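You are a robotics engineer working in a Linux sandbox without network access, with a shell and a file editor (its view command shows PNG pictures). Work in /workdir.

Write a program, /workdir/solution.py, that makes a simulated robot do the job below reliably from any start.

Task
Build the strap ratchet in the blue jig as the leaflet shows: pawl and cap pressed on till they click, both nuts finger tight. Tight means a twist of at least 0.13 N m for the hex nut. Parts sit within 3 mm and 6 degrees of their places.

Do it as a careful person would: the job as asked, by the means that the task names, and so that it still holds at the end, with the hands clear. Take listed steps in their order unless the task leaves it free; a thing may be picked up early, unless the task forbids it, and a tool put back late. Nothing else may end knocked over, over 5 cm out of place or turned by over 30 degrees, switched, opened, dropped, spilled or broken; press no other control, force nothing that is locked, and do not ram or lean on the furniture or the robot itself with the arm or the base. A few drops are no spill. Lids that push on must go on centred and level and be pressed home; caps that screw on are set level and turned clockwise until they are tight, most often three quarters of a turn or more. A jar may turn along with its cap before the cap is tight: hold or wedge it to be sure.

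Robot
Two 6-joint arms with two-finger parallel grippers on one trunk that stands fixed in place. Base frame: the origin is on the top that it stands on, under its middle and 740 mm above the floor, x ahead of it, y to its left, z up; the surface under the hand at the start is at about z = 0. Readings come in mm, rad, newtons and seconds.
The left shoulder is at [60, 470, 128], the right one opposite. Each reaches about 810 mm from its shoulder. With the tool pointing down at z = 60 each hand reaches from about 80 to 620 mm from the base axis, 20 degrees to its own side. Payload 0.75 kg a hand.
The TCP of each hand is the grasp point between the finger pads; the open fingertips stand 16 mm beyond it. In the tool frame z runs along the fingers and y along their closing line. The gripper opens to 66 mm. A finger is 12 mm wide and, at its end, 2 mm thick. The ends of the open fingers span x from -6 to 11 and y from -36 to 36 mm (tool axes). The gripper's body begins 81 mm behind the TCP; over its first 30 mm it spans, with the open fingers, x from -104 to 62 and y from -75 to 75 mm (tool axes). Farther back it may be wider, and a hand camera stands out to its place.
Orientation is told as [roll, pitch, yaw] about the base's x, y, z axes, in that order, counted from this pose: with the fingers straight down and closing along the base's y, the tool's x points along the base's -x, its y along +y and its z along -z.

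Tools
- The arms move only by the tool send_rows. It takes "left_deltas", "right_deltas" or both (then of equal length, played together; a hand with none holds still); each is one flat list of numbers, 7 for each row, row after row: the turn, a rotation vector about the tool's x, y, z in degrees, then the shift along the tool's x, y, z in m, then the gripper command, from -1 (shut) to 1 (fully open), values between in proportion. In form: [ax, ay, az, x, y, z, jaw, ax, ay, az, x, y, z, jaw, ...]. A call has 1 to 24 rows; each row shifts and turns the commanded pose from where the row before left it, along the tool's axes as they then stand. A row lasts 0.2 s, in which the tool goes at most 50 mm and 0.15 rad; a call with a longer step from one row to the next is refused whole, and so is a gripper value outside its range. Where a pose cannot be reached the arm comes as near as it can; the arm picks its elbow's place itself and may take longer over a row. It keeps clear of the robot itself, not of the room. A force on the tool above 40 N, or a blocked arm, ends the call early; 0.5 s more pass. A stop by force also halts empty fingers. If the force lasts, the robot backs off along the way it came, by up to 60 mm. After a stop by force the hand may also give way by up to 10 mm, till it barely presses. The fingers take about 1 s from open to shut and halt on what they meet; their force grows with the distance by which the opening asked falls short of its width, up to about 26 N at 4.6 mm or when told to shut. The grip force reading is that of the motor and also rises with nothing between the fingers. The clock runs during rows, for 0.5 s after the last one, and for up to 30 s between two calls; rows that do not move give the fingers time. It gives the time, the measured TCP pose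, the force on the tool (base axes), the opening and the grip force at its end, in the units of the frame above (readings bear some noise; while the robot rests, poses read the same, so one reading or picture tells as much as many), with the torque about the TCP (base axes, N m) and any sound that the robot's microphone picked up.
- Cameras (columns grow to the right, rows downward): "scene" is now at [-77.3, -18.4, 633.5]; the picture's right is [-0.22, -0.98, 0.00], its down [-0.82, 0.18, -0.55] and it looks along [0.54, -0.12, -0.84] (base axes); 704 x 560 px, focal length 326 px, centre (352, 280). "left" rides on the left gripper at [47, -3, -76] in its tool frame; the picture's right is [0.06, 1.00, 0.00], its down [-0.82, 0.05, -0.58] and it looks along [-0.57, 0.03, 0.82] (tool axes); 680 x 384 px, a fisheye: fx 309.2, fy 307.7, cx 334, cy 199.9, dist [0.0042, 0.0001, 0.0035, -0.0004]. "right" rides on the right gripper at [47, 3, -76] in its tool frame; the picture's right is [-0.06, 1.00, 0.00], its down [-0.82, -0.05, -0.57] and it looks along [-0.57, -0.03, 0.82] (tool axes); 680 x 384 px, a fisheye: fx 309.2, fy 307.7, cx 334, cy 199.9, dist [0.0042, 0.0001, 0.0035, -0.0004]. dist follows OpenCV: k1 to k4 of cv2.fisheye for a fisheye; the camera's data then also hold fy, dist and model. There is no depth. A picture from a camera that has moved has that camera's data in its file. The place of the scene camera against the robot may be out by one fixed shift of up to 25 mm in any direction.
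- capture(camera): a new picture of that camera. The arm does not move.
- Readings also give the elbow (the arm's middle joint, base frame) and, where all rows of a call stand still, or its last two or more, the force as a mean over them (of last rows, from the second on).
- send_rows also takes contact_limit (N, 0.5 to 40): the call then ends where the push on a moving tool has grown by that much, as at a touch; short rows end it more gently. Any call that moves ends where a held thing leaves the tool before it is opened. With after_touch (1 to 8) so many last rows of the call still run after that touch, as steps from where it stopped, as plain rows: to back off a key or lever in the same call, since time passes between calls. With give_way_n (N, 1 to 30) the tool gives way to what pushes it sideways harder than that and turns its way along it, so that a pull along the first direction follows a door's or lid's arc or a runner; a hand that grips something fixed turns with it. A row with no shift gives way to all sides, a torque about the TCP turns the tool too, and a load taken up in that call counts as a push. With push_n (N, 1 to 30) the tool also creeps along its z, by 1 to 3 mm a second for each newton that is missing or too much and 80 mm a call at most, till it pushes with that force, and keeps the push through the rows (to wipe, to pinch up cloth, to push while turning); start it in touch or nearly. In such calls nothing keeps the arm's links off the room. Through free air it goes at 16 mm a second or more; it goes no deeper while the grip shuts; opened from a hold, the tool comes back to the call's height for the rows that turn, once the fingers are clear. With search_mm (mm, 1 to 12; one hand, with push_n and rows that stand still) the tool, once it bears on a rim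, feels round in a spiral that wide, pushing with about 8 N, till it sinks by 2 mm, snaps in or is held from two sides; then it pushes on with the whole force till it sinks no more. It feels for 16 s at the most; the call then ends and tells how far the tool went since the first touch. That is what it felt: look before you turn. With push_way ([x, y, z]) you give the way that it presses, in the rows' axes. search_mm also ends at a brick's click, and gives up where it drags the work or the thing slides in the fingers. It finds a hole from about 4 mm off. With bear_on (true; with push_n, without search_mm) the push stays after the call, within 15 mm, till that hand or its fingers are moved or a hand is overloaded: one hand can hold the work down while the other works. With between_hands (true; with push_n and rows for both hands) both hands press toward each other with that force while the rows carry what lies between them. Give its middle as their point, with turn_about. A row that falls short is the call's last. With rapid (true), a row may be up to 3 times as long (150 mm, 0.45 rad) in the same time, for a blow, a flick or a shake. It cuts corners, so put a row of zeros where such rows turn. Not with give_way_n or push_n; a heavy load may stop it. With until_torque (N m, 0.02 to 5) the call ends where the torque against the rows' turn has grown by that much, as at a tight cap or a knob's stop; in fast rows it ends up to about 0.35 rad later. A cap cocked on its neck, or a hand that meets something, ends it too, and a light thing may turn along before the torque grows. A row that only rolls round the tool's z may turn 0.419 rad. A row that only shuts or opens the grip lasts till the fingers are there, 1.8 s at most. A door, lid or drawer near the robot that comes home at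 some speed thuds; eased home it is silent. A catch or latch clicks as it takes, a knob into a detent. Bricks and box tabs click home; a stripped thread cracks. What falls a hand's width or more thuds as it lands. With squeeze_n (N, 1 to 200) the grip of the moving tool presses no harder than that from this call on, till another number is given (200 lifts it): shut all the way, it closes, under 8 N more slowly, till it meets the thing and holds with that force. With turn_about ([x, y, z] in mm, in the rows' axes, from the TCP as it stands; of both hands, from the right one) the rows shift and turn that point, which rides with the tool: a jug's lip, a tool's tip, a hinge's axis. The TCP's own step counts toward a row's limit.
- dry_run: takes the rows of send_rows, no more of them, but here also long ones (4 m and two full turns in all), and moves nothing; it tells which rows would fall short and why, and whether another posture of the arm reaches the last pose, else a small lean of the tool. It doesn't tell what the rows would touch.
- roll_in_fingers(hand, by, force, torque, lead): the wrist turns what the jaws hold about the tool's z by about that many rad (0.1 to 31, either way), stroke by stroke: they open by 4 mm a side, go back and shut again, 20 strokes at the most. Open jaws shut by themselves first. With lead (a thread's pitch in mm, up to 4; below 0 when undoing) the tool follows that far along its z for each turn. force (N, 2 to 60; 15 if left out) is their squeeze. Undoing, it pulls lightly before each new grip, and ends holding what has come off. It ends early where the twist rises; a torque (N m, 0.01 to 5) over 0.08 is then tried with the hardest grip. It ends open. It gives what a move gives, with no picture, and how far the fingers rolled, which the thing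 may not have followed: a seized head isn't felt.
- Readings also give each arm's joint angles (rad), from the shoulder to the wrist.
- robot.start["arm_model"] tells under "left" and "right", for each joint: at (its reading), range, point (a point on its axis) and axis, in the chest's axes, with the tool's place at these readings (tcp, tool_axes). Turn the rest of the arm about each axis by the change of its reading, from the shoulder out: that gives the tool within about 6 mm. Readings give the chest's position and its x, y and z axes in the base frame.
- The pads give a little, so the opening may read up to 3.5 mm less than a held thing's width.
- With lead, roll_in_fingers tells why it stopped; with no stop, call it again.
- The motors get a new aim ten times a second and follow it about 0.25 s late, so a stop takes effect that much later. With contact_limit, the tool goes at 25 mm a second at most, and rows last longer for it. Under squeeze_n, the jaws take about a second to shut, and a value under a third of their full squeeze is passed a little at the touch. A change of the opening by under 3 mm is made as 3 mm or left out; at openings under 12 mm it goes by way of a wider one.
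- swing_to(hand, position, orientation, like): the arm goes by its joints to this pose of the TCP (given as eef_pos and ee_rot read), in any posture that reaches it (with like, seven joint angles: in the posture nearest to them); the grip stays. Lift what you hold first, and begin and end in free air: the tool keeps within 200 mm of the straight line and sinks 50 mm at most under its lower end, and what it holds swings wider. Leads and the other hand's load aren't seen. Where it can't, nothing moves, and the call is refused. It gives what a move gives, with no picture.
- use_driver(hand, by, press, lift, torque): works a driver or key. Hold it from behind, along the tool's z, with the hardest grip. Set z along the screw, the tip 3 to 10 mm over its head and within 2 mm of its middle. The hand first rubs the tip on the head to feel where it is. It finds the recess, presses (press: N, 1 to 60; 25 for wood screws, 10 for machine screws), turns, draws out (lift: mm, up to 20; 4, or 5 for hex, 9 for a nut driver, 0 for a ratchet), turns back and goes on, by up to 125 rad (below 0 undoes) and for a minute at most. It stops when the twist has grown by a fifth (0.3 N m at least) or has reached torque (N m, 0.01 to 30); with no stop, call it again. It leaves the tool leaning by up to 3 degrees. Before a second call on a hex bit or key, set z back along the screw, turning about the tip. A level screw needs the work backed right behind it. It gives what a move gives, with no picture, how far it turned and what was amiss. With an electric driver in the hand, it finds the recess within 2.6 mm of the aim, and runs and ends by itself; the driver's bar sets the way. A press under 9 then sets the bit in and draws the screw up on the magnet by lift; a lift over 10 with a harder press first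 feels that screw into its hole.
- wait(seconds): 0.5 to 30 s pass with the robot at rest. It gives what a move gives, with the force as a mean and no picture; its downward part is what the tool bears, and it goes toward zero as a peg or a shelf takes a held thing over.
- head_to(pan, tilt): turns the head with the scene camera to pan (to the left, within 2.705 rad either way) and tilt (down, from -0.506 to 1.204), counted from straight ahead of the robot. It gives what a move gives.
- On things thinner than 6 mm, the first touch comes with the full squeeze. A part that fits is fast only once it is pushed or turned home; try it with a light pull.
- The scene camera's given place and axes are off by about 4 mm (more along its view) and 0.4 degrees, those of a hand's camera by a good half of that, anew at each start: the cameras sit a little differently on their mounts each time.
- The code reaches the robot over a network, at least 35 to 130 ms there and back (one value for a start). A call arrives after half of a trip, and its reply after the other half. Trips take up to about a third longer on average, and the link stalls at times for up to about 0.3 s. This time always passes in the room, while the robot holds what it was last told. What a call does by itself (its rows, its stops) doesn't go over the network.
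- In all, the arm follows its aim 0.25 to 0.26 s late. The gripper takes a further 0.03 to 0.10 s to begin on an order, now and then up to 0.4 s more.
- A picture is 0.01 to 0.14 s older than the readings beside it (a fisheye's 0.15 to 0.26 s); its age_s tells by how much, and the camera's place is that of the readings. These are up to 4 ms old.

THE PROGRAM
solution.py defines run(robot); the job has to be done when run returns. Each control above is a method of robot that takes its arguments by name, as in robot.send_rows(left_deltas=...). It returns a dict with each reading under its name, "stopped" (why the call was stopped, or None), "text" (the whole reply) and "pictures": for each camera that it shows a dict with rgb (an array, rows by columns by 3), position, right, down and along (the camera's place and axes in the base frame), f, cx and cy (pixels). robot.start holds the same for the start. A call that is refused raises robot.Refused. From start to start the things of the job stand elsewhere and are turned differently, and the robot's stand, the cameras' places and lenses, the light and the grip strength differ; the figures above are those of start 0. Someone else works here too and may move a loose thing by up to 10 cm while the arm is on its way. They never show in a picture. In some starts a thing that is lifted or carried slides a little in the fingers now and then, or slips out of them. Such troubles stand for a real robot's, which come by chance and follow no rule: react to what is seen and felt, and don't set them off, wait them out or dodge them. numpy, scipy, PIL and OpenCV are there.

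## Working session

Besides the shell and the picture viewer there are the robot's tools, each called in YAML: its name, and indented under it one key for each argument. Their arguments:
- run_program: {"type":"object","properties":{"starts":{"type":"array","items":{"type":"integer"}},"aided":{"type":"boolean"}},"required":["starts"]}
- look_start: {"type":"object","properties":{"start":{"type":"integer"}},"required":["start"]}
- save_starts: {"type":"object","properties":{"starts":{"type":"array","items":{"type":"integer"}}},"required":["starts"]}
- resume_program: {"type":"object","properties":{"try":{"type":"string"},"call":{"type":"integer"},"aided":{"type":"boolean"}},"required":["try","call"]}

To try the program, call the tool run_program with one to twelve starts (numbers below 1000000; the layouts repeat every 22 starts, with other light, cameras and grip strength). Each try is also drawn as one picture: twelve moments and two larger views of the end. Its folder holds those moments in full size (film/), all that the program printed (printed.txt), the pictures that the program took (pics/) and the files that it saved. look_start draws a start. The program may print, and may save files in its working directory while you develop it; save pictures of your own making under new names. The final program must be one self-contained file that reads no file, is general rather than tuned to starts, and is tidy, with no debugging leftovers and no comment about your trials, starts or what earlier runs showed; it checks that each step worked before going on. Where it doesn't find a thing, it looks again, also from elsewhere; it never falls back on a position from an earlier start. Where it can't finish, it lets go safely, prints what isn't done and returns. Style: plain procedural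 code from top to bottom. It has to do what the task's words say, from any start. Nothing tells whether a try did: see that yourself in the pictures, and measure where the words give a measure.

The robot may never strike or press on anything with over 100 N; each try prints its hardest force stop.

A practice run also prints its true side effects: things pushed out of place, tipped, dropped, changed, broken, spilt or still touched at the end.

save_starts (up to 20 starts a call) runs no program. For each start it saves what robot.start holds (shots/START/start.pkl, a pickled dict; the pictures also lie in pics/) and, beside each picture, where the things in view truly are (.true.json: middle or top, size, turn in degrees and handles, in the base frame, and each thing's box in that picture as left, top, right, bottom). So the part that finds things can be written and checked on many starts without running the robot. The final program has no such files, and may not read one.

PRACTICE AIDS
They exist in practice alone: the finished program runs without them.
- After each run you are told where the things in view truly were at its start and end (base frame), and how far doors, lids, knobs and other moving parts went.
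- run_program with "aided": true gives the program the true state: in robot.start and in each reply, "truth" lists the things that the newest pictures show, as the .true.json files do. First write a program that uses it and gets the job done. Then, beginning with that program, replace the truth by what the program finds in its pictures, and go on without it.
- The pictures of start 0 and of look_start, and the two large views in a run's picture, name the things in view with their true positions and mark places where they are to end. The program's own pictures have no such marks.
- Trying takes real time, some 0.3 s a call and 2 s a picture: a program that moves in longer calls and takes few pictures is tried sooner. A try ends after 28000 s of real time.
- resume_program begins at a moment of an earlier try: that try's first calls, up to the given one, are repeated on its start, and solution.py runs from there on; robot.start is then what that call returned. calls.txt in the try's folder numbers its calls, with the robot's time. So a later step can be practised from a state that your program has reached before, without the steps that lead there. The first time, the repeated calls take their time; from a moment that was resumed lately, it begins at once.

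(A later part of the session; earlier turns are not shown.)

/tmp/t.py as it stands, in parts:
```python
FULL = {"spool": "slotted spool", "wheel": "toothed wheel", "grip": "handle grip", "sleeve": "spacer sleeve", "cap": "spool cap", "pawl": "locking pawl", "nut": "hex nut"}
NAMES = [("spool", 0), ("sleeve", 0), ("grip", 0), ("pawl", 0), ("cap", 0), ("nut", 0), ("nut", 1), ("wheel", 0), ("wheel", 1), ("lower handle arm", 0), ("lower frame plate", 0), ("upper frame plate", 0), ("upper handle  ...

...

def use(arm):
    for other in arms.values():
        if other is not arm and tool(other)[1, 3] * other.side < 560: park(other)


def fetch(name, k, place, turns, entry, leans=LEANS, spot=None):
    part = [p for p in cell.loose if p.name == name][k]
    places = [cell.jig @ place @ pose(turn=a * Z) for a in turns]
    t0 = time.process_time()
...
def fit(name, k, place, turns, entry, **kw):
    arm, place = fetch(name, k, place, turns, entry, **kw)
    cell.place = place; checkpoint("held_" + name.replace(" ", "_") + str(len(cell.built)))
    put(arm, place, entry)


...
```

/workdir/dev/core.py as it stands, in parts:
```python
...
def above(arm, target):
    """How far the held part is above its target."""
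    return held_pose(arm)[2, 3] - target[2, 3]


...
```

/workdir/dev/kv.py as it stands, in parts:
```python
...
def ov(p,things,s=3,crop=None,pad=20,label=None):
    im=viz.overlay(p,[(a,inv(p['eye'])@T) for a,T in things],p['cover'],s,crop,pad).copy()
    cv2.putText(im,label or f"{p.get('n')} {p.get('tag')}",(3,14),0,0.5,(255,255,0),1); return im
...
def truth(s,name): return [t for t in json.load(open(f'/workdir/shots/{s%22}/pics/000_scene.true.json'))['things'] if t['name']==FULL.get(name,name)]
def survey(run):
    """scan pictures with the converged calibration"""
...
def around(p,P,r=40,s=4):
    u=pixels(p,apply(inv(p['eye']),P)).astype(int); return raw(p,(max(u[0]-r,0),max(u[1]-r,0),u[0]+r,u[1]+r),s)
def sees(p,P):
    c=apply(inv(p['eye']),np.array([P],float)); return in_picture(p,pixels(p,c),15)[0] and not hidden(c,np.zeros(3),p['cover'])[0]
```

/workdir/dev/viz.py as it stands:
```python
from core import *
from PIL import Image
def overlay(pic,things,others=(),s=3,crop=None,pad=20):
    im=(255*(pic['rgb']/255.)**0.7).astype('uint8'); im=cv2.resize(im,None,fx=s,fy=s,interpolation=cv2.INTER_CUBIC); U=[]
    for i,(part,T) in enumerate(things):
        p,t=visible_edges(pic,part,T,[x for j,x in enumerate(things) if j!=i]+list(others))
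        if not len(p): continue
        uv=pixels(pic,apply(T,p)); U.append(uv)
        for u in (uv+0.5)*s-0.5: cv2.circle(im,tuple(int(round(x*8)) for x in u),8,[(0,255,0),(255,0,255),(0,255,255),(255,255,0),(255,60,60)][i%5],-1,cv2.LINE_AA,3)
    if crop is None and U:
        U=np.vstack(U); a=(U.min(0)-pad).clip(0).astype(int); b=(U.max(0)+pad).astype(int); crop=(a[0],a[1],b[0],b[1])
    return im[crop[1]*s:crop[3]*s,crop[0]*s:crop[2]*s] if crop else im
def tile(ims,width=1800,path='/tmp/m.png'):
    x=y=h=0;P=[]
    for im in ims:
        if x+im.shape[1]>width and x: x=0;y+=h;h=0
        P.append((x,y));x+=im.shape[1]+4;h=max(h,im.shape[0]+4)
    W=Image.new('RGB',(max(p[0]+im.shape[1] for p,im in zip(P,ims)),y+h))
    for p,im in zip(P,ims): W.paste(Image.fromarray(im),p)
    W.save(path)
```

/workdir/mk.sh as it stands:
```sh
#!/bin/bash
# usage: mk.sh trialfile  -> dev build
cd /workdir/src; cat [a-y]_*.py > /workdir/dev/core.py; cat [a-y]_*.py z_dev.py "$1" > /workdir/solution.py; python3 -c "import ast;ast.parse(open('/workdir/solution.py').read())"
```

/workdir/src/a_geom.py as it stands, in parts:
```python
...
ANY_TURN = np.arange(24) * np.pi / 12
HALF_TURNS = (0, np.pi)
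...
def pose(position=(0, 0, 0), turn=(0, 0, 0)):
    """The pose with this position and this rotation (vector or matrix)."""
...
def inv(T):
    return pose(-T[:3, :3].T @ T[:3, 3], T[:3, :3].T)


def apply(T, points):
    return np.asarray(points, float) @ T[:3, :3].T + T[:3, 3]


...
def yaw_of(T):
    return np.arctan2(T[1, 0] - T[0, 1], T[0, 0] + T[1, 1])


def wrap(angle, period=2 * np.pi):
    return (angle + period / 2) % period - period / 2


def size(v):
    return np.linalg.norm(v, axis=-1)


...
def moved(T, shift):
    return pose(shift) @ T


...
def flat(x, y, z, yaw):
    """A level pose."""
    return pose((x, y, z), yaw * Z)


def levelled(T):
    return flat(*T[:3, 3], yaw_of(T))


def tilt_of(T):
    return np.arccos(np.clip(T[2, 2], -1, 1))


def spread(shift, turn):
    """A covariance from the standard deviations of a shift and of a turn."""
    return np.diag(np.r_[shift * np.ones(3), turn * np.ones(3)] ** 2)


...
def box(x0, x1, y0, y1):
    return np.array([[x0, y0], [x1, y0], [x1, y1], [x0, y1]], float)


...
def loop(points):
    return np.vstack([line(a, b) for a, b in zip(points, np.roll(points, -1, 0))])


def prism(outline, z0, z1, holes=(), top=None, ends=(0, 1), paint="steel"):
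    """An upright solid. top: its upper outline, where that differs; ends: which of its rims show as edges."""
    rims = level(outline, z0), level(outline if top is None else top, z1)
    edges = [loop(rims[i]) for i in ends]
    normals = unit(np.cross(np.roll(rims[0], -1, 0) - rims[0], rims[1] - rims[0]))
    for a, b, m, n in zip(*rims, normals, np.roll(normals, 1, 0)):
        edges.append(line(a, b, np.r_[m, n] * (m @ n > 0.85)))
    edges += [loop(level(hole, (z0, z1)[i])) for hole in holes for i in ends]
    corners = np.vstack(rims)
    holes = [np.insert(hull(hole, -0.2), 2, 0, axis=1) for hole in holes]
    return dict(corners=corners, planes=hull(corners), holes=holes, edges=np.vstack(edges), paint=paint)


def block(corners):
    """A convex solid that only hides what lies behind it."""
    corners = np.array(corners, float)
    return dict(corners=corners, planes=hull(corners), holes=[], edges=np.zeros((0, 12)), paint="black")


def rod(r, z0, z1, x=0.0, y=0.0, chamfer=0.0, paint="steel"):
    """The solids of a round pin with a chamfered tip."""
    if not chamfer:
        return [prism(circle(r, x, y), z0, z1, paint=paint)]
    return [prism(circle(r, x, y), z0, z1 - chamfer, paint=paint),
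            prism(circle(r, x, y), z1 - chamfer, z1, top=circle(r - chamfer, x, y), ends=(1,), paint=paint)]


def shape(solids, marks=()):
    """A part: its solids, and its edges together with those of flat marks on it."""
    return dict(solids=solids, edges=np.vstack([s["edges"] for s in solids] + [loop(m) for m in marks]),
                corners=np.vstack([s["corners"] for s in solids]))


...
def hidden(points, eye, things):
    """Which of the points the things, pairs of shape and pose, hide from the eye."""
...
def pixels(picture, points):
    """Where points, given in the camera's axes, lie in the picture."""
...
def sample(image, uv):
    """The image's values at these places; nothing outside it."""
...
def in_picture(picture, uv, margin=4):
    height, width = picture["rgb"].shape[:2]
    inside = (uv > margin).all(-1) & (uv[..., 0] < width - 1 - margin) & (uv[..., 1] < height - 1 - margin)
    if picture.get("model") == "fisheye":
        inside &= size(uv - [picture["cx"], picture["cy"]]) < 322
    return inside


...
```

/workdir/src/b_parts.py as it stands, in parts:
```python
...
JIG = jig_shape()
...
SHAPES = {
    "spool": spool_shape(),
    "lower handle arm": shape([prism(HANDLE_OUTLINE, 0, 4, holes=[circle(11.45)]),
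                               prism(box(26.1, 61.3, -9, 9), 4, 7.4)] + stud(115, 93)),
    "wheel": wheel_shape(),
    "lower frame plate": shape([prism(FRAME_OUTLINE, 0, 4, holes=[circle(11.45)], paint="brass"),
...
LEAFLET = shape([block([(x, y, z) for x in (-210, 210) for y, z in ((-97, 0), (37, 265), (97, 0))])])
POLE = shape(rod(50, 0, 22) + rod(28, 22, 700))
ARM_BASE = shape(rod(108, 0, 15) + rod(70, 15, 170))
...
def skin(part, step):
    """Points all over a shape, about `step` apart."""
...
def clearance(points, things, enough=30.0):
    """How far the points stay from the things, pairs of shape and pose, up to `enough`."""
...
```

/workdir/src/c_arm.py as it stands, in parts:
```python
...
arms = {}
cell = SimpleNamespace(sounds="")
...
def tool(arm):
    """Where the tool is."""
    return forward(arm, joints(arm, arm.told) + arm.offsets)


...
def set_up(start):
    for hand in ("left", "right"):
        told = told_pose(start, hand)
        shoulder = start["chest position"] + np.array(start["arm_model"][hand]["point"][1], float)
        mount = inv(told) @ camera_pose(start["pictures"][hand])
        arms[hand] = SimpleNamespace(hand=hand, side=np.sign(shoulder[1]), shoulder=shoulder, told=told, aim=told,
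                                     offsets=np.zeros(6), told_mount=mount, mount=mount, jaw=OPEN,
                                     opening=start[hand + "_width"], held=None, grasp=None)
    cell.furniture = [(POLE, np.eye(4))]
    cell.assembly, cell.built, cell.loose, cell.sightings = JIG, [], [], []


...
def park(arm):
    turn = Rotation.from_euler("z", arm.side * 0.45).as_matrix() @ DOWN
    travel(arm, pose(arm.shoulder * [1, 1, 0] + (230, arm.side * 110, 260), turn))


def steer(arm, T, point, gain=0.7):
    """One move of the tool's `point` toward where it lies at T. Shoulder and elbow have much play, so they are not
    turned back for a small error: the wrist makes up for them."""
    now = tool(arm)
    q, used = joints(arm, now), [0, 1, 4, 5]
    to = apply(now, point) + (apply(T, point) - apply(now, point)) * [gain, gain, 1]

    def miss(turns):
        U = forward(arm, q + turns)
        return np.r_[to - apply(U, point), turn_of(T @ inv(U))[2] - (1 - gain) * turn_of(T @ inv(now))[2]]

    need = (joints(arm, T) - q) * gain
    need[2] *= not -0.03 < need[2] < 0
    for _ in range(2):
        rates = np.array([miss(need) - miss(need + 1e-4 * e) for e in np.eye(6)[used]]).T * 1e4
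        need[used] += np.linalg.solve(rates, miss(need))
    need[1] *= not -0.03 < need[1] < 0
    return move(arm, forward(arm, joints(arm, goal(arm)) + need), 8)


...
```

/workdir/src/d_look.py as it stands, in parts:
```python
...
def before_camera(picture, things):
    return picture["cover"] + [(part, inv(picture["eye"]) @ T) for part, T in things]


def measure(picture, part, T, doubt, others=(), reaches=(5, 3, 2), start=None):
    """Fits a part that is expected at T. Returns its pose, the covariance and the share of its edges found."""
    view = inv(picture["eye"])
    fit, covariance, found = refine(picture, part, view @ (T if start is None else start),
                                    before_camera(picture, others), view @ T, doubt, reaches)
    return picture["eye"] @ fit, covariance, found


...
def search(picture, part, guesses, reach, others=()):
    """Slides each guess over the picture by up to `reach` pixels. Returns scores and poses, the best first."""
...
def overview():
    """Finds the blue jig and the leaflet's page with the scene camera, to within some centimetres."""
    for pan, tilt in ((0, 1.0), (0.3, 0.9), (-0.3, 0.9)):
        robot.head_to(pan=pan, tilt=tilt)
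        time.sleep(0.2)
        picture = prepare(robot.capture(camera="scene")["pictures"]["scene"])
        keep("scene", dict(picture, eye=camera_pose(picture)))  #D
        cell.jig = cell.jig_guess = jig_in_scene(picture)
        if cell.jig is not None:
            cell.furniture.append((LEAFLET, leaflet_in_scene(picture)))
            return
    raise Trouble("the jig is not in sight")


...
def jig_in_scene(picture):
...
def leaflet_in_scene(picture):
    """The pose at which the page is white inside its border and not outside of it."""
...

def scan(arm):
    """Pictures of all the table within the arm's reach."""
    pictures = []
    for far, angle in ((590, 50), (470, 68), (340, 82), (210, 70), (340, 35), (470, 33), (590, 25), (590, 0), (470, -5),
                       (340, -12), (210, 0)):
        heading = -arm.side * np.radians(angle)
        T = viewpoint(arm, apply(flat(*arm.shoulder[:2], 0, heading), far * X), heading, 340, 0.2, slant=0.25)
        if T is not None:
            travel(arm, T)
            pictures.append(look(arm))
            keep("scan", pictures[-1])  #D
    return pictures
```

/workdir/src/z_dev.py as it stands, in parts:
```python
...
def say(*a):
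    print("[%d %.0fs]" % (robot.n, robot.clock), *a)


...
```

```bash
cd /workdir && python3 - <<'E'
import re
p='src/a_geom.py'; s=open(p).read()
s=s.replace(', ends=(0, 1), paint="steel"):',', ends=(0, 1)):').replace(', edges=np.vstack(edges), paint=paint)',', edges=np.vstack(edges))').replace(', edges=np.zeros((0, 12)), paint="black")',', edges=np.zeros((0, 12)))')
s=s.replace(', chamfer=0.0, paint="steel"):',', chamfer=0.0):').replace(', paint=paint)',')')
s=s.replace('''    return dict(solids=solids, edges=np.vstack([s["edges"] for s in solids] + [loop(m) for m in marks]),
                corners=np.vstack([s["corners"] for s in solids]))''','''    corners = np.vstack([solid["corners"] for solid in solids])
    return dict(solids=solids, edges=np.vstack([solid["edges"] for solid in solids] + [loop(m) for m in marks]),
                corners=corners, middle=(corners.min(0) + corners.max(0)) / 2)''')
open(p,'w').write(s)
p='src/b_parts.py'; s=open(p).read()
s=re.sub(r', paint="\w+"','',s)
s=s.replace('''POLE = shape(''','''BOARD = shape([prism(box(-105, 105, -125, 125), 0, 9)] + rod(15, 9, 21, -60) + rod(15, 9, 21, 40)
              + rod(4.5, 9, 27, -70, 80) + rod(4.5, 9, 27, 70, 80))
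REST = shape([prism(box(-90, 90, -150, 150), 0, 8)] + [prism(box(x - 5, x + 5, -148, 148), 8, 21) for x in (-50, 51)])
POLE = shape(''')
open(p,'w').write(s)
p='src/d_look.py'; s=open(p).read()
s=s[:s.index('\n\ndef scan(arm):')]
s=s.replace('''        cell.jig = cell.jig_guess = jig_in_scene(picture)
        if cell.jig is not None:
            cell.furniture.append((LEAFLET, leaflet_in_scene(picture)))
            return''','''        cell.jig = cell.jig_guess = jig_in_scene(picture)
        if cell.jig is not None:
            cell.furniture.append((LEAFLET, leaflet_in_scene(picture)))
            return''')
s=s.rstrip()+'''
    return pictures
'''
open(p,'w').write(s)
p='src/c_arm.py'; s=open(p).read()
s=s.replace('''    cell.furniture = [(POLE, np.eye(4))]
    cell.assembly, cell.built, cell.loose, cell.sightings = JIG, [], [], []''','''    cell.furniture = [(POLE, np.eye(4))] + [(ARM_BASE, pose(arm.shoulder * [1, 1, 0])) for arm in arms.values()]
    cell.assembly, cell.built, cell.loose, cell.stands, cell.sightings = JIG, [], [], [], []''')
s=s.replace('''def steer(arm''','''def use(arm):
    """Gets the other arm out of this one's way."""
    for other in arms.values():
        if other is not arm and tool(other)[1, 3] * other.side < 560:
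            park(other)


def steer(arm''')
open(p,'w').write(s)
E
cat > src/e_find.py <<'E'


# ---------------------------------------------------------------- finding the parts

# The least and the most brightness, red over green and green over blue of a paint.
STEEL, BLACK = ((0.6, -0.2, -0.08), (9, 0.3, 0.3)), ((0, -0.2, -0.15), (1.05, 0.3, 0.3))
BRASS, ORANGE, RED = ((0.4, -0.1, 0.45), (9, 0.65, 2)), ((0.3, 0.7, 0.33), (9, 2, 2)), ((0.3, 0.55, -0.3), (9, 2, 0.33))
LYING = np.pi / 2

# Per part: its paint, the height and radii of its rings, the turns in which it looks different, and the tilts and
# spins with which it may rest when it does not stand. A part that could pass for a piece of another comes after it.
LOOKS = {
    "lower handle arm": (STEEL, 4, (11.45, 20), np.arange(36) * np.pi / 18, []),
    "lower frame plate": (BRASS, 4, (11.45, 21), np.arange(36) * np.pi / 18, []),
    "upper frame plate": (BRASS, 4, (11.45, 21), np.arange(36) * np.pi / 18, []),
    "upper handle arm": (STEEL, 4, (11.45, 20), np.arange(36) * np.pi / 18, []),
    "wheel": (STEEL, 4, (11.4, 23), np.arange(36) * np.pi / 36, []),
    "spool": (STEEL, 9.8, (15,), np.arange(8) * np.pi / 8, [(1.62, a) for a in np.arange(4) * np.pi / 4]),
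    "grip": (ORANGE, 70, (6.2, 13.9), [0], [(LYING, 0), (1.4, 0)]),
    "sleeve": (BRASS, 54, (6.3, 9.45), [0], [(LYING, 0), (1.35, 0)]),
    "pawl": (RED, 12.9, (3.1, 8.9), ANY_TURN, [(LYING, 1.72), (LYING, -0.95)]),
    "cap": (BLACK, 11, (15.35,), [0], [(0.45, 0), (LYING, 0)]),
    "nut": (STEEL, 12, (6, 10.2), ANY_TURN[:4], list(product((0.4, 0.75), (0, np.pi / 6))) + [(LYING, np.pi / 6)]),
}
SKINS = {name: skin(part, 3) for name, part in SHAPES.items()}

# Where the parts lie on their stands.
STANDS = ((BOARD, [("wheel", flat(x, 0, 21, a)) for x in (-60, 40) for a in HALF_TURNS]),
          (REST, [("lower handle arm", flat(-57.5, 110, 21, 0)), ("lower frame plate", flat(50, 35, 21, np.pi)),
                  ("upper frame plate", flat(50, -40, 21, np.pi)), ("upper handle arm", flat(-57.5, -115, 21, 0))]))


def standing(without=None):
    """All that stands on the table, as pairs of shape and pose."""
    return (cell.furniture + [(cell.assembly, cell.jig)]
            + [(part.shape, part.pose) for part in cell.loose if part is not without])


def painted(tones, paint):
    colours = np.concatenate([tones[..., :1], tones[..., 1:] / (tones[..., :1] + 0.1)], -1)
    return ((colours > paint[0]) & (colours < paint[1])).all(-1)


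def from_above(picture):
    """The picture as a camera in its place would take it looking straight down: the rays, the tones and the edges,
    as vectors that turn twice as fast as the edges do."""
    if "above" not in picture:
        steps = np.arange(-340, 340) / 300
        rays = np.stack(np.meshgrid(steps, steps, -1.0), -1)[:, :, 0]
        uv = pixels(picture, rays @ picture["eye"][:3, :3])
        inside = in_picture(picture, uv) & (size(rays) < 1.55)
        crop = np.ix_(inside.any(1), inside.any(0))
        tones = sample(picture["tones"], uv[crop])
        gx, gy = (cv2.Sobel(tones, cv2.CV_32F, *order) / 8 for order in ((1, 0), (0, 1)))
        edges = np.array([(gx * gx - gy * gy).sum(2), 2 * (gx * gy).sum(2)])
        edges *= inside[crop] / (np.hypot(*edges) + (0.03 * (tones[..., 0] + 0.3)) ** 2)
        picture["above"] = rays[crop], tones, edges
    return picture["above"]


def best_spots(picture, scores, least, z):
    """The points at the height z where the scores, seen from above, have their peaks and nothing known stands."""
    eye, peaks = picture["eye"][:3, 3], (scores == cv2.dilate(scores, np.ones((21, 21)))) & (scores > least)
    points = eye + from_above(picture)[0][peaks][np.argsort(-scores[peaks])] * (eye[2] - z)
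    return points[~hidden(apply(inv(picture["eye"]), points), np.zeros(3), before_camera(picture, standing()))][:4]


def ring_spots(picture, radii, z):
    radii = np.array(radii) * 300 / (picture["eye"][2, 3] - z)
    x, y = np.meshgrid(*[np.arange(-int(radii.max()) - 3, int(radii.max()) + 4)] * 2)
    band = sum(np.exp(-((np.hypot(x, y) - r) / 1.2) ** 2) / r for r in radii)
    kernels = np.array([x * x - y * y, 2 * x * y]) * band / band.sum() / (x * x + y * y + 1e-6)
    scores = sum(cv2.filter2D(edges, -1, kernel) for edges, kernel in zip(from_above(picture)[2], kernels))
    return best_spots(picture, scores, 0.42, z)


def paint_spots(picture, paint):
    _, tones, edges = from_above(picture)
    share, detail = (cv2.GaussianBlur(image.astype(np.float32), (0, 0), 6)
                     for image in (painted(tones, paint), np.hypot(*edges)))
    return best_spots(picture, share * detail, 0.08, 10)


def resting(name, turn, point, z):
    """The pose with this turn in which the part's middle is over the point and its lowest corner at the height z."""
    T = pose(turn=turn)
    shift = point - apply(T, SHAPES[name]["middle"])
    return moved(T, (*shift[:2], z - apply(T, SHAPES[name]["corners"])[:, 2].min()))


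def likeness(picture, name, T, found):
    """How well the picture shows the part at T, of whose edges that share was found."""
    part, points = SHAPES[name], apply(inv(picture["eye"]) @ T, SKINS[name])
    uv = pixels(picture, points)
    shown = in_picture(picture, uv) & ~hidden(points, np.zeros(3), picture["cover"])
    if shown.mean() < 0.6 or not painted(np.median(sample(picture["tones"], uv[shown]), 0), LOOKS[name][0]):
        return 0.0
    upper = dict(part, edges=part["edges"][part["edges"][:, 2] > 4.5])
    if len(upper["edges"]) and found > 0.6 and measure(picture, upper, T, spread(0.3, 0.003), reaches=(2,))[2] < 0.55:
        return 0.0
    return found + 0.1 * (size(part["corners"]).max() > 60) - 0.2 * (1 - shown.mean())


def candidates(picture, name, upright):
    """The poses, each with its score, in which the picture shows the part standing, or else lying or leaning."""
    (paint, height, radii, turns, stances), part, things = LOOKS[name], SHAPES[name], standing()
    if upright:
        floor = 14 if height == 4 else 4
        guesses = [[flat(*spot[:2], floor, a) for a in turns] for spot in ring_spots(picture, radii, floor + height)]
        guesses = [T for some in guesses for _, T in search(picture, part, some, 0)[:1]]
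    else:
        turns = Rotation.from_euler("ZYZ", [(a, *stance) for a in ANY_TURN for stance in stances]).as_matrix()
        guesses = [[resting(name, turn, spot, 1) for turn in turns] for spot in paint_spots(picture, paint)]
        guesses = [T for some in guesses for _, T in search(picture, part, some, size(part["middle"]) // 2 + 8)[:3]]
    doubt = spread(8, [0.005, 0.005, 0.2] if upright else 0.15)
    fits = [measure(picture, part, T, doubt, things, (5, 3, 2)) for T in guesses]
    return [(likeness(picture, name, T, found) - 0.04 * (not upright), name, T, picture["eye"][:3, 3])
            for T, _, found in fits]


def sort_out(finds, names):
    """The parts of these names that the finds show, each in a place of its own."""
    parts, names = [], list(names)
    for score, name, T, eye in sorted(finds, key=lambda find: (list(LOOKS).index(find[1]), -find[0])):
        middle, others = apply(T, [SHAPES[name]["middle"]]), [(part.shape, part.pose) for part in cell.loose + parts]
        if name in names and score > 0.76 and clearance(middle, others) > 8 and not hidden(middle, eye, others)[0]:
            parts.append(SimpleNamespace(name=name, shape=SHAPES[name], pose=T, score=score))
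            names.remove(name)
    return parts, names


def find_stands(pictures):
    """Finds the board and the rest from the parts that lie on them."""
    for stand, slots in STANDS:
        guesses = [levelled(part.pose @ inv(slot)) for part in cell.loose for name, slot in slots if name == part.name]
        views = sorted(pictures, key=lambda picture: -in_view(picture, apply(guesses[0], stand["corners"][:8])).sum())
        fits = [[measure(picture, stand, T, spread([2, 2, 0.5], [0.002, 0.002, 0.01]), standing(), (5, 3))
                 for picture in views[:3]] for T in guesses]
        best = max(fits, key=lambda some: sum(fit[2] for fit in some))
        say("stand", np.array([sum(fit[2] for fit in some) for some in fits]))  #D
        T = max(best, key=lambda fit: fit[2])[0]
        cell.stands.append((stand, flat(*T[:2, 3], 0, yaw_of(T))))


def in_view(picture, points):
    """Which points of the table the picture shows from near and from steeply above."""
    local = apply(inv(picture["eye"]), points)
    cover = before_camera(picture, cell.furniture)
    return (in_picture(picture, pixels(picture, local), 25) & (size(local) < min(1.35 * picture["eye"][2, 3], 470))
            & ~hidden(local, np.zeros(3), cover) & ~hidden(local + 20 * Y, np.zeros(3), cover))
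E
cat trials/lib.py trials/t12.py > /tmp/t.py && ./mk.sh /tmp/t.py
cat > dev/det5.py <<'E'
from kv import *
import time as tm, core
core.say=print
ALL=list(LOOKS)+['wheel','nut']
def tpose(t,name):
    return flat(*t["centre"], np.radians(t["yaw"]) + np.pi * ("frame" in name) + np.pi / 6 * (name == "nut")) @ pose(-SHAPES[name]['middle'])
ims=[]
for s in map(int,sys.argv[1:]):
    P=survey(f'036_start{s}'); cell.furniture[1]=(LEAFLET,moved(cell.furniture[1][1],(cell.jig-cell.jig_guess)[:3,3]*[1,1,0])); t0=tm.time()
    cell.furniture+=[(ARM_BASE, pose(arm.shoulder * [1, 1, 0])) for arm in arms.values()]; cell.stands=[]; cell.assembly=JIG
    finds=[];missing=ALL
    for p in P:
        for n in set(missing): finds+=candidates(p,n,True)
        parts,missing=sort_out(finds,ALL)
        if not missing: break
    print('start',s,'missing',missing,'%.0fs'%(tm.time()-t0))
    cell.loose=parts; finds=[]
    if missing:
        for p in P:
            for n in set(missing): finds+=candidates(p,n,False)
        for f in sorted(finds,key=lambda f:-f[0])[:12]: print('    ',f[1],'%.2f'%f[0],apply(f[2],SHAPES[f[1]]['middle']),'tilt %.0f'%(57.3*tilt_of(f[2])))
        parts,missing=sort_out(finds,missing); cell.loose+=parts
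        for q in parts:
            f=[f for f in finds if f[2] is q.pose][0]; p=[p for p in P if size(p['eye'][:3,3]-f[3])<1][0]; ims.append(ov(p,[(q.shape,q.pose)],6))
    print('start',s,'missing',missing,'%.0fs'%(tm.time()-t0))
    for q in cell.loose:
        m=apply(q.pose,q.shape['middle']); t=min(truth(s,q.name),key=lambda t:size(m-t['centre']))
        print('  ',q.name,'%.2f'%q.score,(m-t['centre']).round(),'tilt %.0f/%d'%(57.3*tilt_of(q.pose),t['tilt']),'yaw %.0f'%(57.3*wrap(yaw_of(q.pose)-yaw_of(tpose(t,q.name)))))
    find_stands(P)
    for (S,T),n in zip(cell.stands,('board','rest')): t=truth(s,n)[0]; print('  ',n,T[:2,3]-t['centre'][:2],57.3*yaw_of(T)-t['yaw'])
if ims: viz.tile(ims,path='/tmp/m%s.png'%sys.argv[1])
E
cd dev; (OMP_NUM_THREADS=1 python3 det5.py 0 1 4 > /tmp/o1 2>&1 & OMP_NUM_THREADS=1 python3 det5.py 8 10 15 > /tmp/o2 2>&1; wait); cat /tmp/o1 /tmp/o2
```

```text
start 0 missing ['grip'] 16s
     grip 1.06 [ 442.55 -262.44    6.71] tilt 89
     grip 1.06 [ 444.64 -261.57    4.02] tilt 88
     grip 1.06 [ 445.2  -261.25    2.85] tilt 92
     grip 1.06 [ 442.8  -262.31    6.3 ] tilt 91
     grip 1.06 [ 444.28 -261.7     4.39] tilt 88
     grip 1.06 [ 442.28 -262.53    7.  ] tilt 89
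     grip 1.05 [ 438.97 -263.93   11.35] tilt 90
     grip 1.05 [ 439.12 -263.87   11.15] tilt 90
     grip 1.05 [ 439.34 -263.78   10.96] tilt 91
     grip 1.02 [ 435.57 -262.63   14.91] tilt 90
     grip 1.02 [ 435.3  -262.63   15.17] tilt 90
     grip 1.01 [ 434.39 -262.68   15.82] tilt 89
start 0 missing [] 21s
   lower handle arm 0.85 [-3. -1.  2.] tilt 0/0 yaw 1
   lower frame plate 0.89 [-3. -2.  1.] tilt 0/0 yaw 1
   upper frame plate 1.02 [-3. -3.  1.] tilt 0/0 yaw 1
   upper handle arm 1.01 [-2. -2.  0.] tilt 0/0 yaw 1
   wheel 0.98 [-0. -1. -1.] tilt 0/0 yaw -180
   wheel 0.97 [-1. -1. -0.] tilt 0/0 yaw -179
   spool 0.95 [-2. -1. -1.] tilt 0/0 yaw 110
   sleeve 1.00 [-3. -2. -1.] tilt 0/0 yaw 36
   pawl 0.99 [-1. -1.  0.] tilt 0/0 yaw 2
   cap 0.96 [-2. -2. -3.] tilt 0/0 yaw -33
   nut 0.89 [-3. -1.  1.] tilt 0/0 yaw 115
   nut 0.84 [-5. -1.  3.] tilt 0/0 yaw -61
   grip 1.06 [ 2.  1. -7.] tilt 89/90 yaw -91
stand [0.88 0.38 0.58 2.8  0.72 2.74 0.88 0.55]
stand [2.37 2.37 2.41 2.38]
   board [-1.67 -1.77] 0.6595234418798128
   rest [-2.81 -2.63] 0.8752611954641907
start 1 missing ['upper handle arm'] 16s
Traceback (most recent call last):
  File "/workdir/dev/det5.py", line 20, in <module>
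    for n in set(missing): finds+=candidates(p,n,False)
                                  ~~~~~~~~~~^^^^^^^^^^^
  File "/workdir/dev/core.py", line 996, in candidates
    turns = Rotation.from_euler("ZYZ", [(a, *stance) for a in ANY_TURN for stance in stances]).as_matrix()
            ~~~~~~~~~~~~~~~~~~~^^^^^^^^^^^^^^^^^^^^^^^^^^^^^^^^^^^^^^^^^^^^^^^^^^^^^^^^^^^^^^^
  File "scipy/spatial/transform/_rotation.pyx", line 1428, in scipy.spatial.transform._rotation.Rotation.from_euler
  File "scipy/spatial/transform/_rotation.pyx", line 541, in scipy.spatial.transform._rotation._format_angles
ValueError: Expected `angles` to be at most 2-dimensional with width equal to number of axes specified, got (0,) for shape
start 8 missing ['grip', 'nut'] 21s
     grip 1.00 [ 439.28 -575.36    8.71] tilt 97
     grip 1.00 [ 439.04 -575.19    9.83] tilt 81
     grip 0.99 [ 437.95 -572.67   14.24] tilt 89
     grip 0.99 [ 438.53 -573.29   13.55] tilt 91
     grip 0.99 [ 437.95 -572.65   14.27] tilt 91
     grip 0.99 [ 439.25 -572.87   13.52] tilt 88
     grip 0.99 [ 446.03 -580.54    3.77] tilt 93
     grip 0.98 [ 444.91 -579.51    5.26] tilt 87
     grip 0.97 [ 439.   -572.82   13.88] tilt 92
     grip 0.97 [ 439.3  -572.9    13.49] tilt 92
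     nut 0.96 [472.97 -75.61   6.97] tilt 27
     grip 0.94 [ 438.   -573.26   13.72] tilt 87
start 8 missing [] 47s
   lower handle arm 0.86 [-2. -4.  0.] tilt 0/0 yaw -1
   lower frame plate 0.87 [-0. -2. -0.] tilt 0/0 yaw -1
   upper frame plate 0.84 [ 3. -5. -5.] tilt 0/0 yaw -2
   upper handle arm 1.04 [ 0. -1. -2.] tilt 0/0 yaw -1
   wheel 0.95 [-4. -2.  1.] tilt 0/0 yaw 179
   wheel 0.89 [-4. -3. -1.] tilt 0/0 yaw 178
   spool 1.01 [-2. -3. -1.] tilt 0/0 yaw 164
   sleeve 0.98 [-2. -1.  0.] tilt 0/0 yaw 82
   pawl 0.92 [-3. -1.  0.] tilt 0/0 yaw 1
   cap 0.97 [-1. -4. -0.] tilt 0/0 yaw -40
   nut 0.99 [-3. -5.  3.] tilt 0/0 yaw 59
   grip 1.00 [-6. -6. -5.] tilt 97/90 yaw 86
   nut 0.77 [-230.  272.   12.] tilt 50/41 yaw 85
stand [0.65 2.77 1.28 0.74 1.32 0.76 1.09 2.78]
stand [2.36 2.49 1.74 2.51]
   board [-3.64 -3.92] -1.213263855914704
   rest [ 3.64 -0.78] -0.9525864900563477
start 10 missing ['grip'] 19s
     grip 1.03 [ 365.97 -190.35   13.01] tilt 88
     grip 1.03 [ 366.87 -191.53   11.55] tilt 94
     grip 1.03 [ 366.34 -191.09   14.34] tilt 91
     grip 1.03 [ 366.43 -191.1    14.29] tilt 89
     grip 1.03 [ 366.6  -191.24   14.06] tilt 89
     grip 1.03 [ 366.44 -191.14   12.19] tilt 88
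     grip 1.03 [ 366.53 -191.78   12.07] tilt 95
     grip 1.03 [ 366.47 -191.37   12.15] tilt 87
     grip 1.03 [ 366.53 -191.52   12.1 ] tilt 86
     grip 1.02 [ 366.15 -190.99   14.55] tilt 91
     grip 1.02 [ 366.46 -191.31   13.53] tilt 92
     grip 1.02 [ 365.92 -190.85   14.81] tilt 89
start 10 missing [] 27s
   lower handle arm 0.95 [-2. -1.  2.] tilt 0/0 yaw -0
   lower frame plate 0.88 [-0.  1.  1.] tilt 0/0 yaw -0
   upper frame plate 0.95 [-0.  1. -1.] tilt 0/0 yaw -1
   upper handle arm 1.00 [-1.  1.  0.] tilt 0/0 yaw -0
   wheel 0.91 [-1.  1. -1.] tilt 0/0 yaw 180
   wheel 0.90 [-1.  1.  2.] tilt 0/0 yaw -180
   spool 0.85 [-2. -0.  1.] tilt 0/0 yaw 70
   sleeve 0.95 [-1.  0. -0.] tilt 0/0 yaw -6
   pawl 0.94 [-2.  2.  1.] tilt 0/0 yaw 1
   cap 0.96 [-1.  1.  1.] tilt 0/0 yaw 24
   nut 0.97 [0. 1. 3.] tilt 0/0 yaw -5
   nut 0.93 [-2.  1.  3.] tilt 0/0 yaw -179
   grip 1.03 [-1.  1. -1.] tilt 88/90 yaw 91
stand [0.79 0.44 0.67 2.71 0.39 2.55 0.81 0.47]
stand [2.41 2.45 2.51 2.47]
   board [ 0.07 -0.84] -0.10542520155586033
   rest [-0.39  0.81] -0.3502283076394974
start 15 missing ['pawl'] 21s
     pawl 0.90 [ 407.26 -253.1     9.8 ] tilt 92
     pawl 0.90 [ 407.72 -255.39    8.28] tilt 94
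     pawl 0.88 [ 409.89 -254.72    6.86] tilt 91
     pawl 0.88 [ 405.91 -256.65   15.07] tilt 79
     pawl 0.87 [ 415.05 -253.37    8.57] tilt 88
     pawl 0.86 [ 415.82 -252.62    7.62] tilt 88
     pawl 0.85 [ 406.88 -252.73    9.04] tilt 92
     pawl 0.83 [ 411.31 -254.05    9.19] tilt 87
     pawl 0.81 [ 411.58 -253.93    8.38] tilt 87
     pawl 0.80 [ 406.24 -249.68   10.66] tilt 94
     pawl 0.79 [ 405.95 -257.29   10.47] tilt 88
     pawl 0.76 [ 410.46 -255.51    9.02] tilt 88
start 15 missing [] 23s
   lower handle arm 0.87 [-1. -0.  1.] tilt 0/0 yaw -0
   lower frame plate 0.81 [-1. -2.  2.] tilt 0/0 yaw -0
   upper frame plate 1.01 [-1. -1.  1.] tilt 0/0 yaw -0
   upper handle arm 1.08 [-0. -1.  1.] tilt 0/0 yaw -0
   wheel 0.93 [-1. -1.  0.] tilt 0/0 yaw 180
   wheel 0.91 [-3. -2.  1.] tilt 0/0 yaw 154
   spool 1.01 [-2.  0. -2.] tilt 0/0 yaw -179
   grip 1.04 [-2. -1. -0.] tilt 0/0 yaw 30
   sleeve 0.99 [-1. -1. -1.] tilt 0/0 yaw 131
   cap 0.96 [-2. -0. -2.] tilt 0/0 yaw -161
   nut 0.93 [-3.  1.  0.] tilt 0/0 yaw -120
   nut 0.90 [-2. -1.  0.] tilt 0/0 yaw 180
   pawl 0.90 [-6.  1.  5.] tilt 92/90 yaw 34
stand [0.37 2.78 1.13 0.43 0.11 0.1  0.04 0.1 ]
stand [2.27 1.94 2.09 2.04]
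   board [-1.98 -0.04] -0.36078078064363694
   rest [-0.66 -0.77] -0.2978179867569821
```

```bash
cd /workdir/dev && cat > det6.py <<'E'
from kv import *
import core; core.say=print
P=survey('036_start8'); cell.stands=[]; cell.assembly=JIG
t=[t for t in truth(8,'nut') if t['tilt']>5][0]; print(t); c=np.array(t['centre'])+[-3,-3,0]
ims=[]
for p in P:
    if sees(p,c) and size(p['eye'][:3,3]-c)<480:
        sp=paint_spots(p,STEEL); print(p['n'],size(p['eye'][:3,3]-c).round(),size((sp-c)[:,:2]).round())
        turns=Rotation.from_euler("ZYZ", [(a, *st) for a in ANY_TURN for st in LOOKS['nut'][4]]).as_matrix()
        g=search(p,SHAPES['nut'],[resting('nut',R,c,1) for R in turns],10)
        fits=[measure(p,SHAPES['nut'],T,spread(8,.15),[],(5,3,2)) for _,T in g[:6]]
        print('   ',[(round(s,2),round(f[2],2),round(57.3*tilt_of(f[0])),round(likeness(p,'nut',f[0],f[2]),2)) for (s,_),f in zip(g,fits)])
        F=max(fits,key=lambda f:f[2])[0]
        ims+=[around(p,c,25,6),ov(p,[(SHAPES['nut'],F)],6,pad=15)]
viz.tile(ims)
E
python3 det6.py | sed 's/np.float64//g'
```

```text
{'name': 'hex nut', 'centre': [247.0, -341.0, 11.0], 'size': [19.0, 22.0, 12.0], 'yaw': -133.0, 'tilt': 41, 'foot_top_z': [-3.0, 25.0], 'box': [469, 245, 478, 253]}
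7 435.0 [120. 102. 119. 190.]
    [((0.85), (1.0), 48, (1.0)), ((0.85), (1.0), 48, (1.0)), ((0.84), (0.93), 47, (0.93)), ((0.84), (1.0), 48, (1.0)), ((0.84), (0.99), 49, (0.99)), ((0.83), (0.93), 48, (0.93))]
11 361.0 [358. 105. 346. 122.]
    [((0.88), (1.0), 52, (1.0)), ((0.87), (1.0), 52, (1.0)), ((0.87), (1.0), 52, (1.0)), ((0.87), (1.0), 52, (1.0)), ((0.86), (0.89), 50, (0.89)), ((0.85), (0.92), 51, (0.92))]
13 432.0 [197. 184. 346. 277.]
    [((0.79), (0.77), 44, (0.77)), ((0.78), (0.69), 44, (0.69)), ((0.78), (0.81), 27, (0.81)), ((0.78), (0.85), 29, (0.85)), ((0.77), (0.75), 24, (0.75)), ((0.77), (0.77), 41, (0.77))]
15 437.0 [196. 181. 190. 347.]
    [((0.83), (0.73), 43, (0.73)), ((0.83), (0.82), 40, (0.82)), ((0.83), (0.77), 44, (0.77)), ((0.82), (0.75), 44, (0.75)), ((0.82), (0.67), 27, (0.67)), ((0.82), (0.71), 39, (0.71))]
17 378.0 [ 94.  94. 112. 112.]
    [((0.85), (0.93), 51, (0.93)), ((0.84), (0.91), 51, (0.91)), ((0.84), (0.99), 52, (0.99)), ((0.83), (0.91), 51, (0.91)), ((0.83), (0.85), 51, (0.85)), ((0.83), (0.71), 43, (0.71))]
27 359.0 [190. 108. 346. 111.]
    [((0.84), (0.96), 50, (0.96)), ((0.83), (0.99), 50, (0.99)), ((0.83), (1.0), 51, (1.0)), ((0.83), (0.99), 50, (0.99)), ((0.81), (0.67), 46, (0.67)), ((0.8), (0.83), 50, (0.83))]
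63 345.0 [415. 434. 369. 402.]
    [((0.76), (0.66), 41, (0.66)), ((0.76), (0.75), 47, (0.75)), ((0.75), (0.6), 46, (0.6)), ((0.75), (0.57), 42, (0.57)), ((0.75), (0.53), 43, (0.53)), ((0.74), (0.7), 95, (0.7))]
77 345.0 [188. 148. 208. 179.]
    [((0.73), (0.68), 49, (0.68)), ((0.72), (0.59), 45, (0.59)), ((0.71), (0.67), 49, (0.67)), ((0.71), (0.68), 44, 0.0), ((0.7), (0.51), 42, (0.51)), ((0.7), (0.49), 46, (0.49))]
```

View /tmp/m.png

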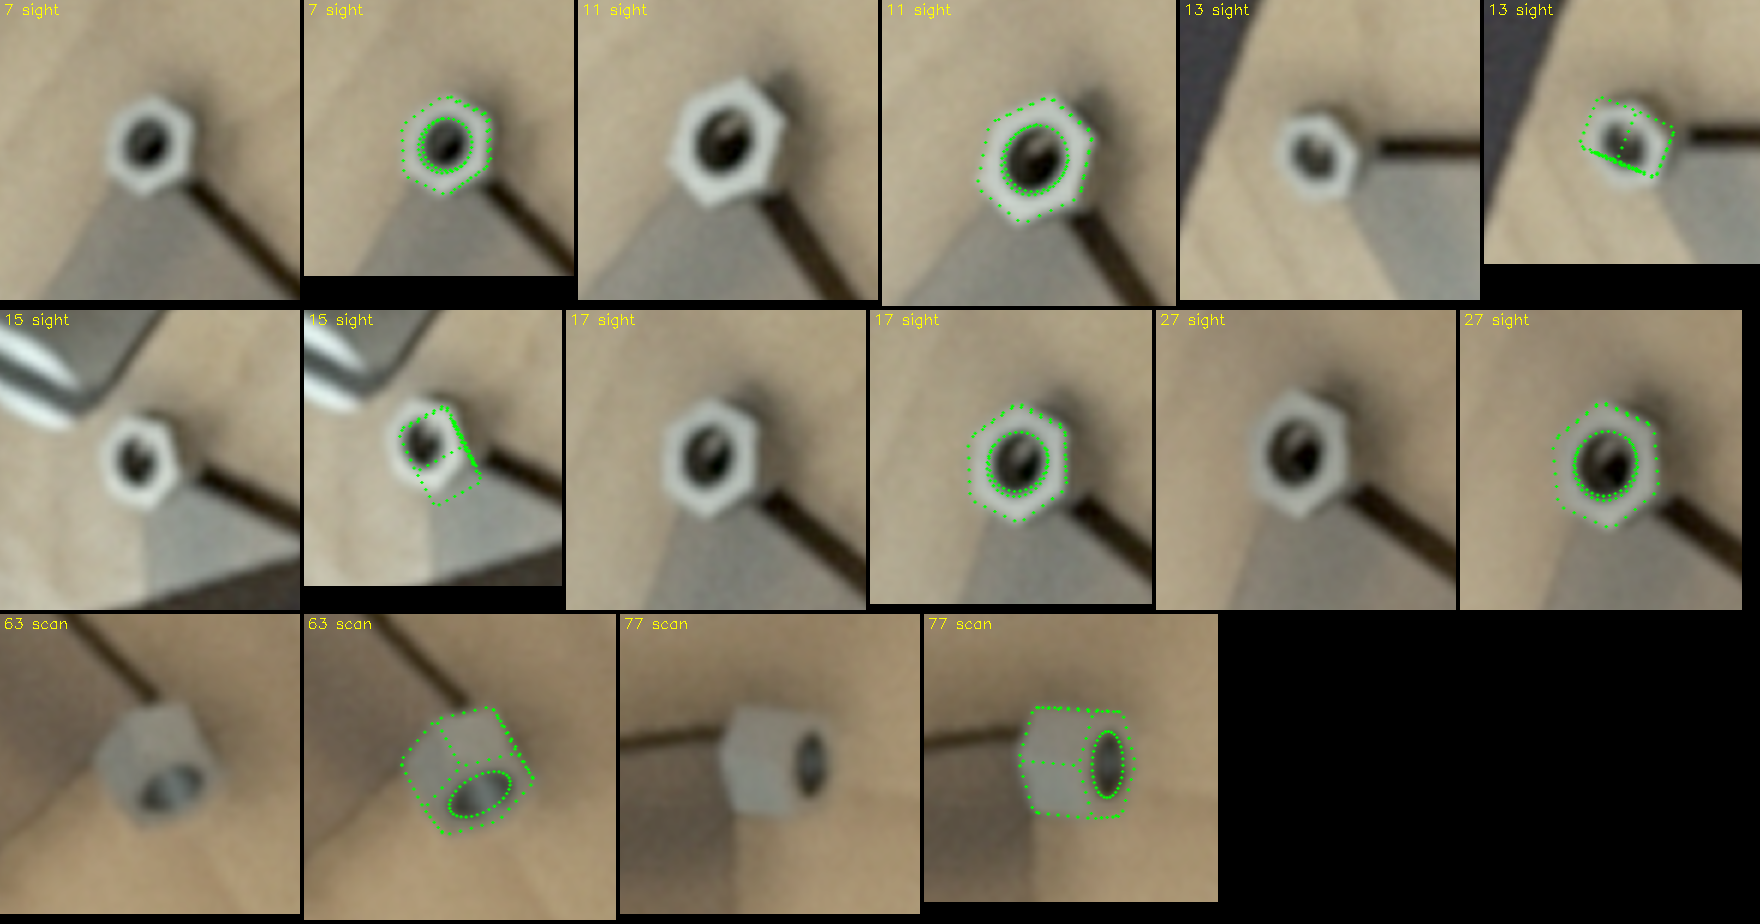

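```bash
cd /workdir && python3 - <<'E'
p='src/e_find.py'; s=open(p).read()
s=s.replace('''    share, detail = (cv2.GaussianBlur(image.astype(np.float32), (0, 0), 6)
                     for image in (painted(tones, paint), np.hypot(*edges)))
    return best_spots(picture, share * detail, 0.08, 10)''','''    share, detail, *common = (cv2.GaussianBlur(image.astype(np.float32), (0, 0), 6)
                              for image in (painted(tones, paint), np.hypot(*edges), *edges))
    return best_spots(picture, share * (detail - np.hypot(*common)), 0.04, 10)''')
s=s.replace('''    (paint, height, radii, turns, stances), part, things = LOOKS[name], SHAPES[name], standing()
    if upright:''','''    (paint, height, radii, turns, stances), part, things = LOOKS[name], SHAPES[name], standing()
    if not upright and not stances:
        return []
    if upright:''')
open(p,'w').write(s)
E
./mk.sh /tmp/t.py; cd dev; python3 det6.py | grep -v '^  '; (OMP_NUM_THREADS=1 python3 det5.py 1 4 0 > /tmp/o1 2>&1 & OMP_NUM_THREADS=1 python3 det5.py 8 15 > /tmp/o2 2>&1; wait); cat /tmp/o1 /tmp/o2 | grep -v "tilt 0/0\|^     grip"
```

```text
{'name': 'hex nut', 'centre': [247.0, -341.0, 11.0], 'size': [19.0, 22.0, 12.0], 'yaw': -133.0, 'tilt': 41, 'foot_top_z': [-3.0, 25.0], 'box': [469, 245, 478, 253]}
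7 435.0 [117. 113. 512. 388.]
11 361.0 [349. 120. 284. 286.]
13 432.0 [195. 351. 211. 279.]
15 437.0 [198. 193. 350. 211.]
17 378.0 [111. 102.  95. 285.]
27 359.0 [128. 350. 121. 193.]
63 345.0 [371. 451.   4. 139.]
77 345.0 [175. 212.  11. 146.]
start 1 missing ['upper handle arm'] 16s
start 1 missing ['upper handle arm'] 16s
stand [0.28 2.55 0.64 0.34 0.36 0.03 0.15 0.36]
stand [2.02 2.04 2.01]
   board [-5.67 -3.06] -0.8057482129020315
   rest [ 4.07 -2.29] -0.7427215255957123
start 4 missing ['spool'] 19s
     spool 0.88 [ 557.29 -100.8    27.33] tilt 84
     spool 0.84 [ 440.8  -647.09   44.97] tilt 82
     spool 0.83 [ 559.24 -111.22   24.78] tilt 86
     spool 0.83 [278.3  208.8   15.55] tilt 88
     spool 0.82 [553.61 229.05  17.59] tilt 87
     spool 0.81 [289.81 218.47  14.64] tilt 100
     spool 0.81 [252.94 199.99  15.08] tilt 91
     spool 0.80 [ 437.45 -647.95   43.27] tilt 84
     spool 0.80 [276.76 209.9   18.14] tilt 92
     spool 0.80 [ 511.01 -648.52   44.8 ] tilt 86
     spool 0.80 [ 445.87 -647.32   45.38] tilt 82
     spool 0.80 [547.32 -99.58  31.81] tilt 81
start 4 missing [] 85s
   spool 0.88 [360. 289. -22.] tilt 84/0 yaw 152
stand [0.12 0.32 0.2  0.14 0.15 0.3  0.11 0.14]
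stand [2.33 2.39 2.41 2.12]
   board [-25.63  -2.51] -26.647749122490453
   rest [12.71 -7.48] -1.528603433246161
start 0 missing ['grip'] 14s
start 0 missing [] 19s
   grip 1.06 [-2. -1. -3.] tilt 90/90 yaw -89
stand [0.88 0.38 0.58 2.8  0.72 2.74 0.88 0.55]
stand [2.37 2.37 2.41 2.38]
   board [-1.67 -1.77] 0.6595234418798128
   rest [-2.81 -2.63] 0.8752611954641907
start 8 missing ['grip', 'nut'] 22s
     nut 0.96 [473.41 -75.39   6.16] tilt 27
start 8 missing [] 47s
   grip 1.05 [-1. -7. -8.] tilt 80/90 yaw -100
   nut 0.76 [-427.  145.   -5.] tilt 52/41 yaw -34
stand [0.65 2.77 1.28 0.74 1.32 0.76 1.09 2.78]
stand [2.36 2.49 1.74 2.51]
   board [-3.64 -3.92] -1.213263855914704
   rest [ 3.64 -0.78] -0.9525864900563477
start 15 missing ['pawl'] 21s
     pawl 0.90 [ 406.84 -255.07    9.38] tilt 94
     pawl 0.89 [ 406.74 -252.7    10.54] tilt 93
     pawl 0.89 [ 409.79 -254.63    7.  ] tilt 91
     pawl 0.87 [ 405.3  -256.13   16.03] tilt 80
     pawl 0.87 [ 415.53 -252.89    7.99] tilt 88
     pawl 0.86 [ 415.67 -252.44    7.46] tilt 89
     pawl 0.86 [ 416.38 -251.76    6.61] tilt 89
     pawl 0.85 [ 414.77 -253.62    8.92] tilt 88
     pawl 0.84 [ 406.72 -252.6     9.22] tilt 92
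     pawl 0.81 [ 411.63 -253.92    8.28] tilt 87
     pawl 0.79 [ 406.01 -249.34   11.02] tilt 94
     pawl 0.78 [ 404.71 -257.37   11.62] tilt 88
start 15 missing [] 23s
   pawl 0.90 [-6. -1.  4.] tilt 94/90 yaw 35
stand [0.38 2.79 1.15 0.43 0.11 0.1  0.04 0.1 ]
stand [2.27 1.94 2.09 2.04]
   board [-1.96 -0.01] -0.3460566549137525
   rest [-0.66 -0.77] -0.2978179867569821
```

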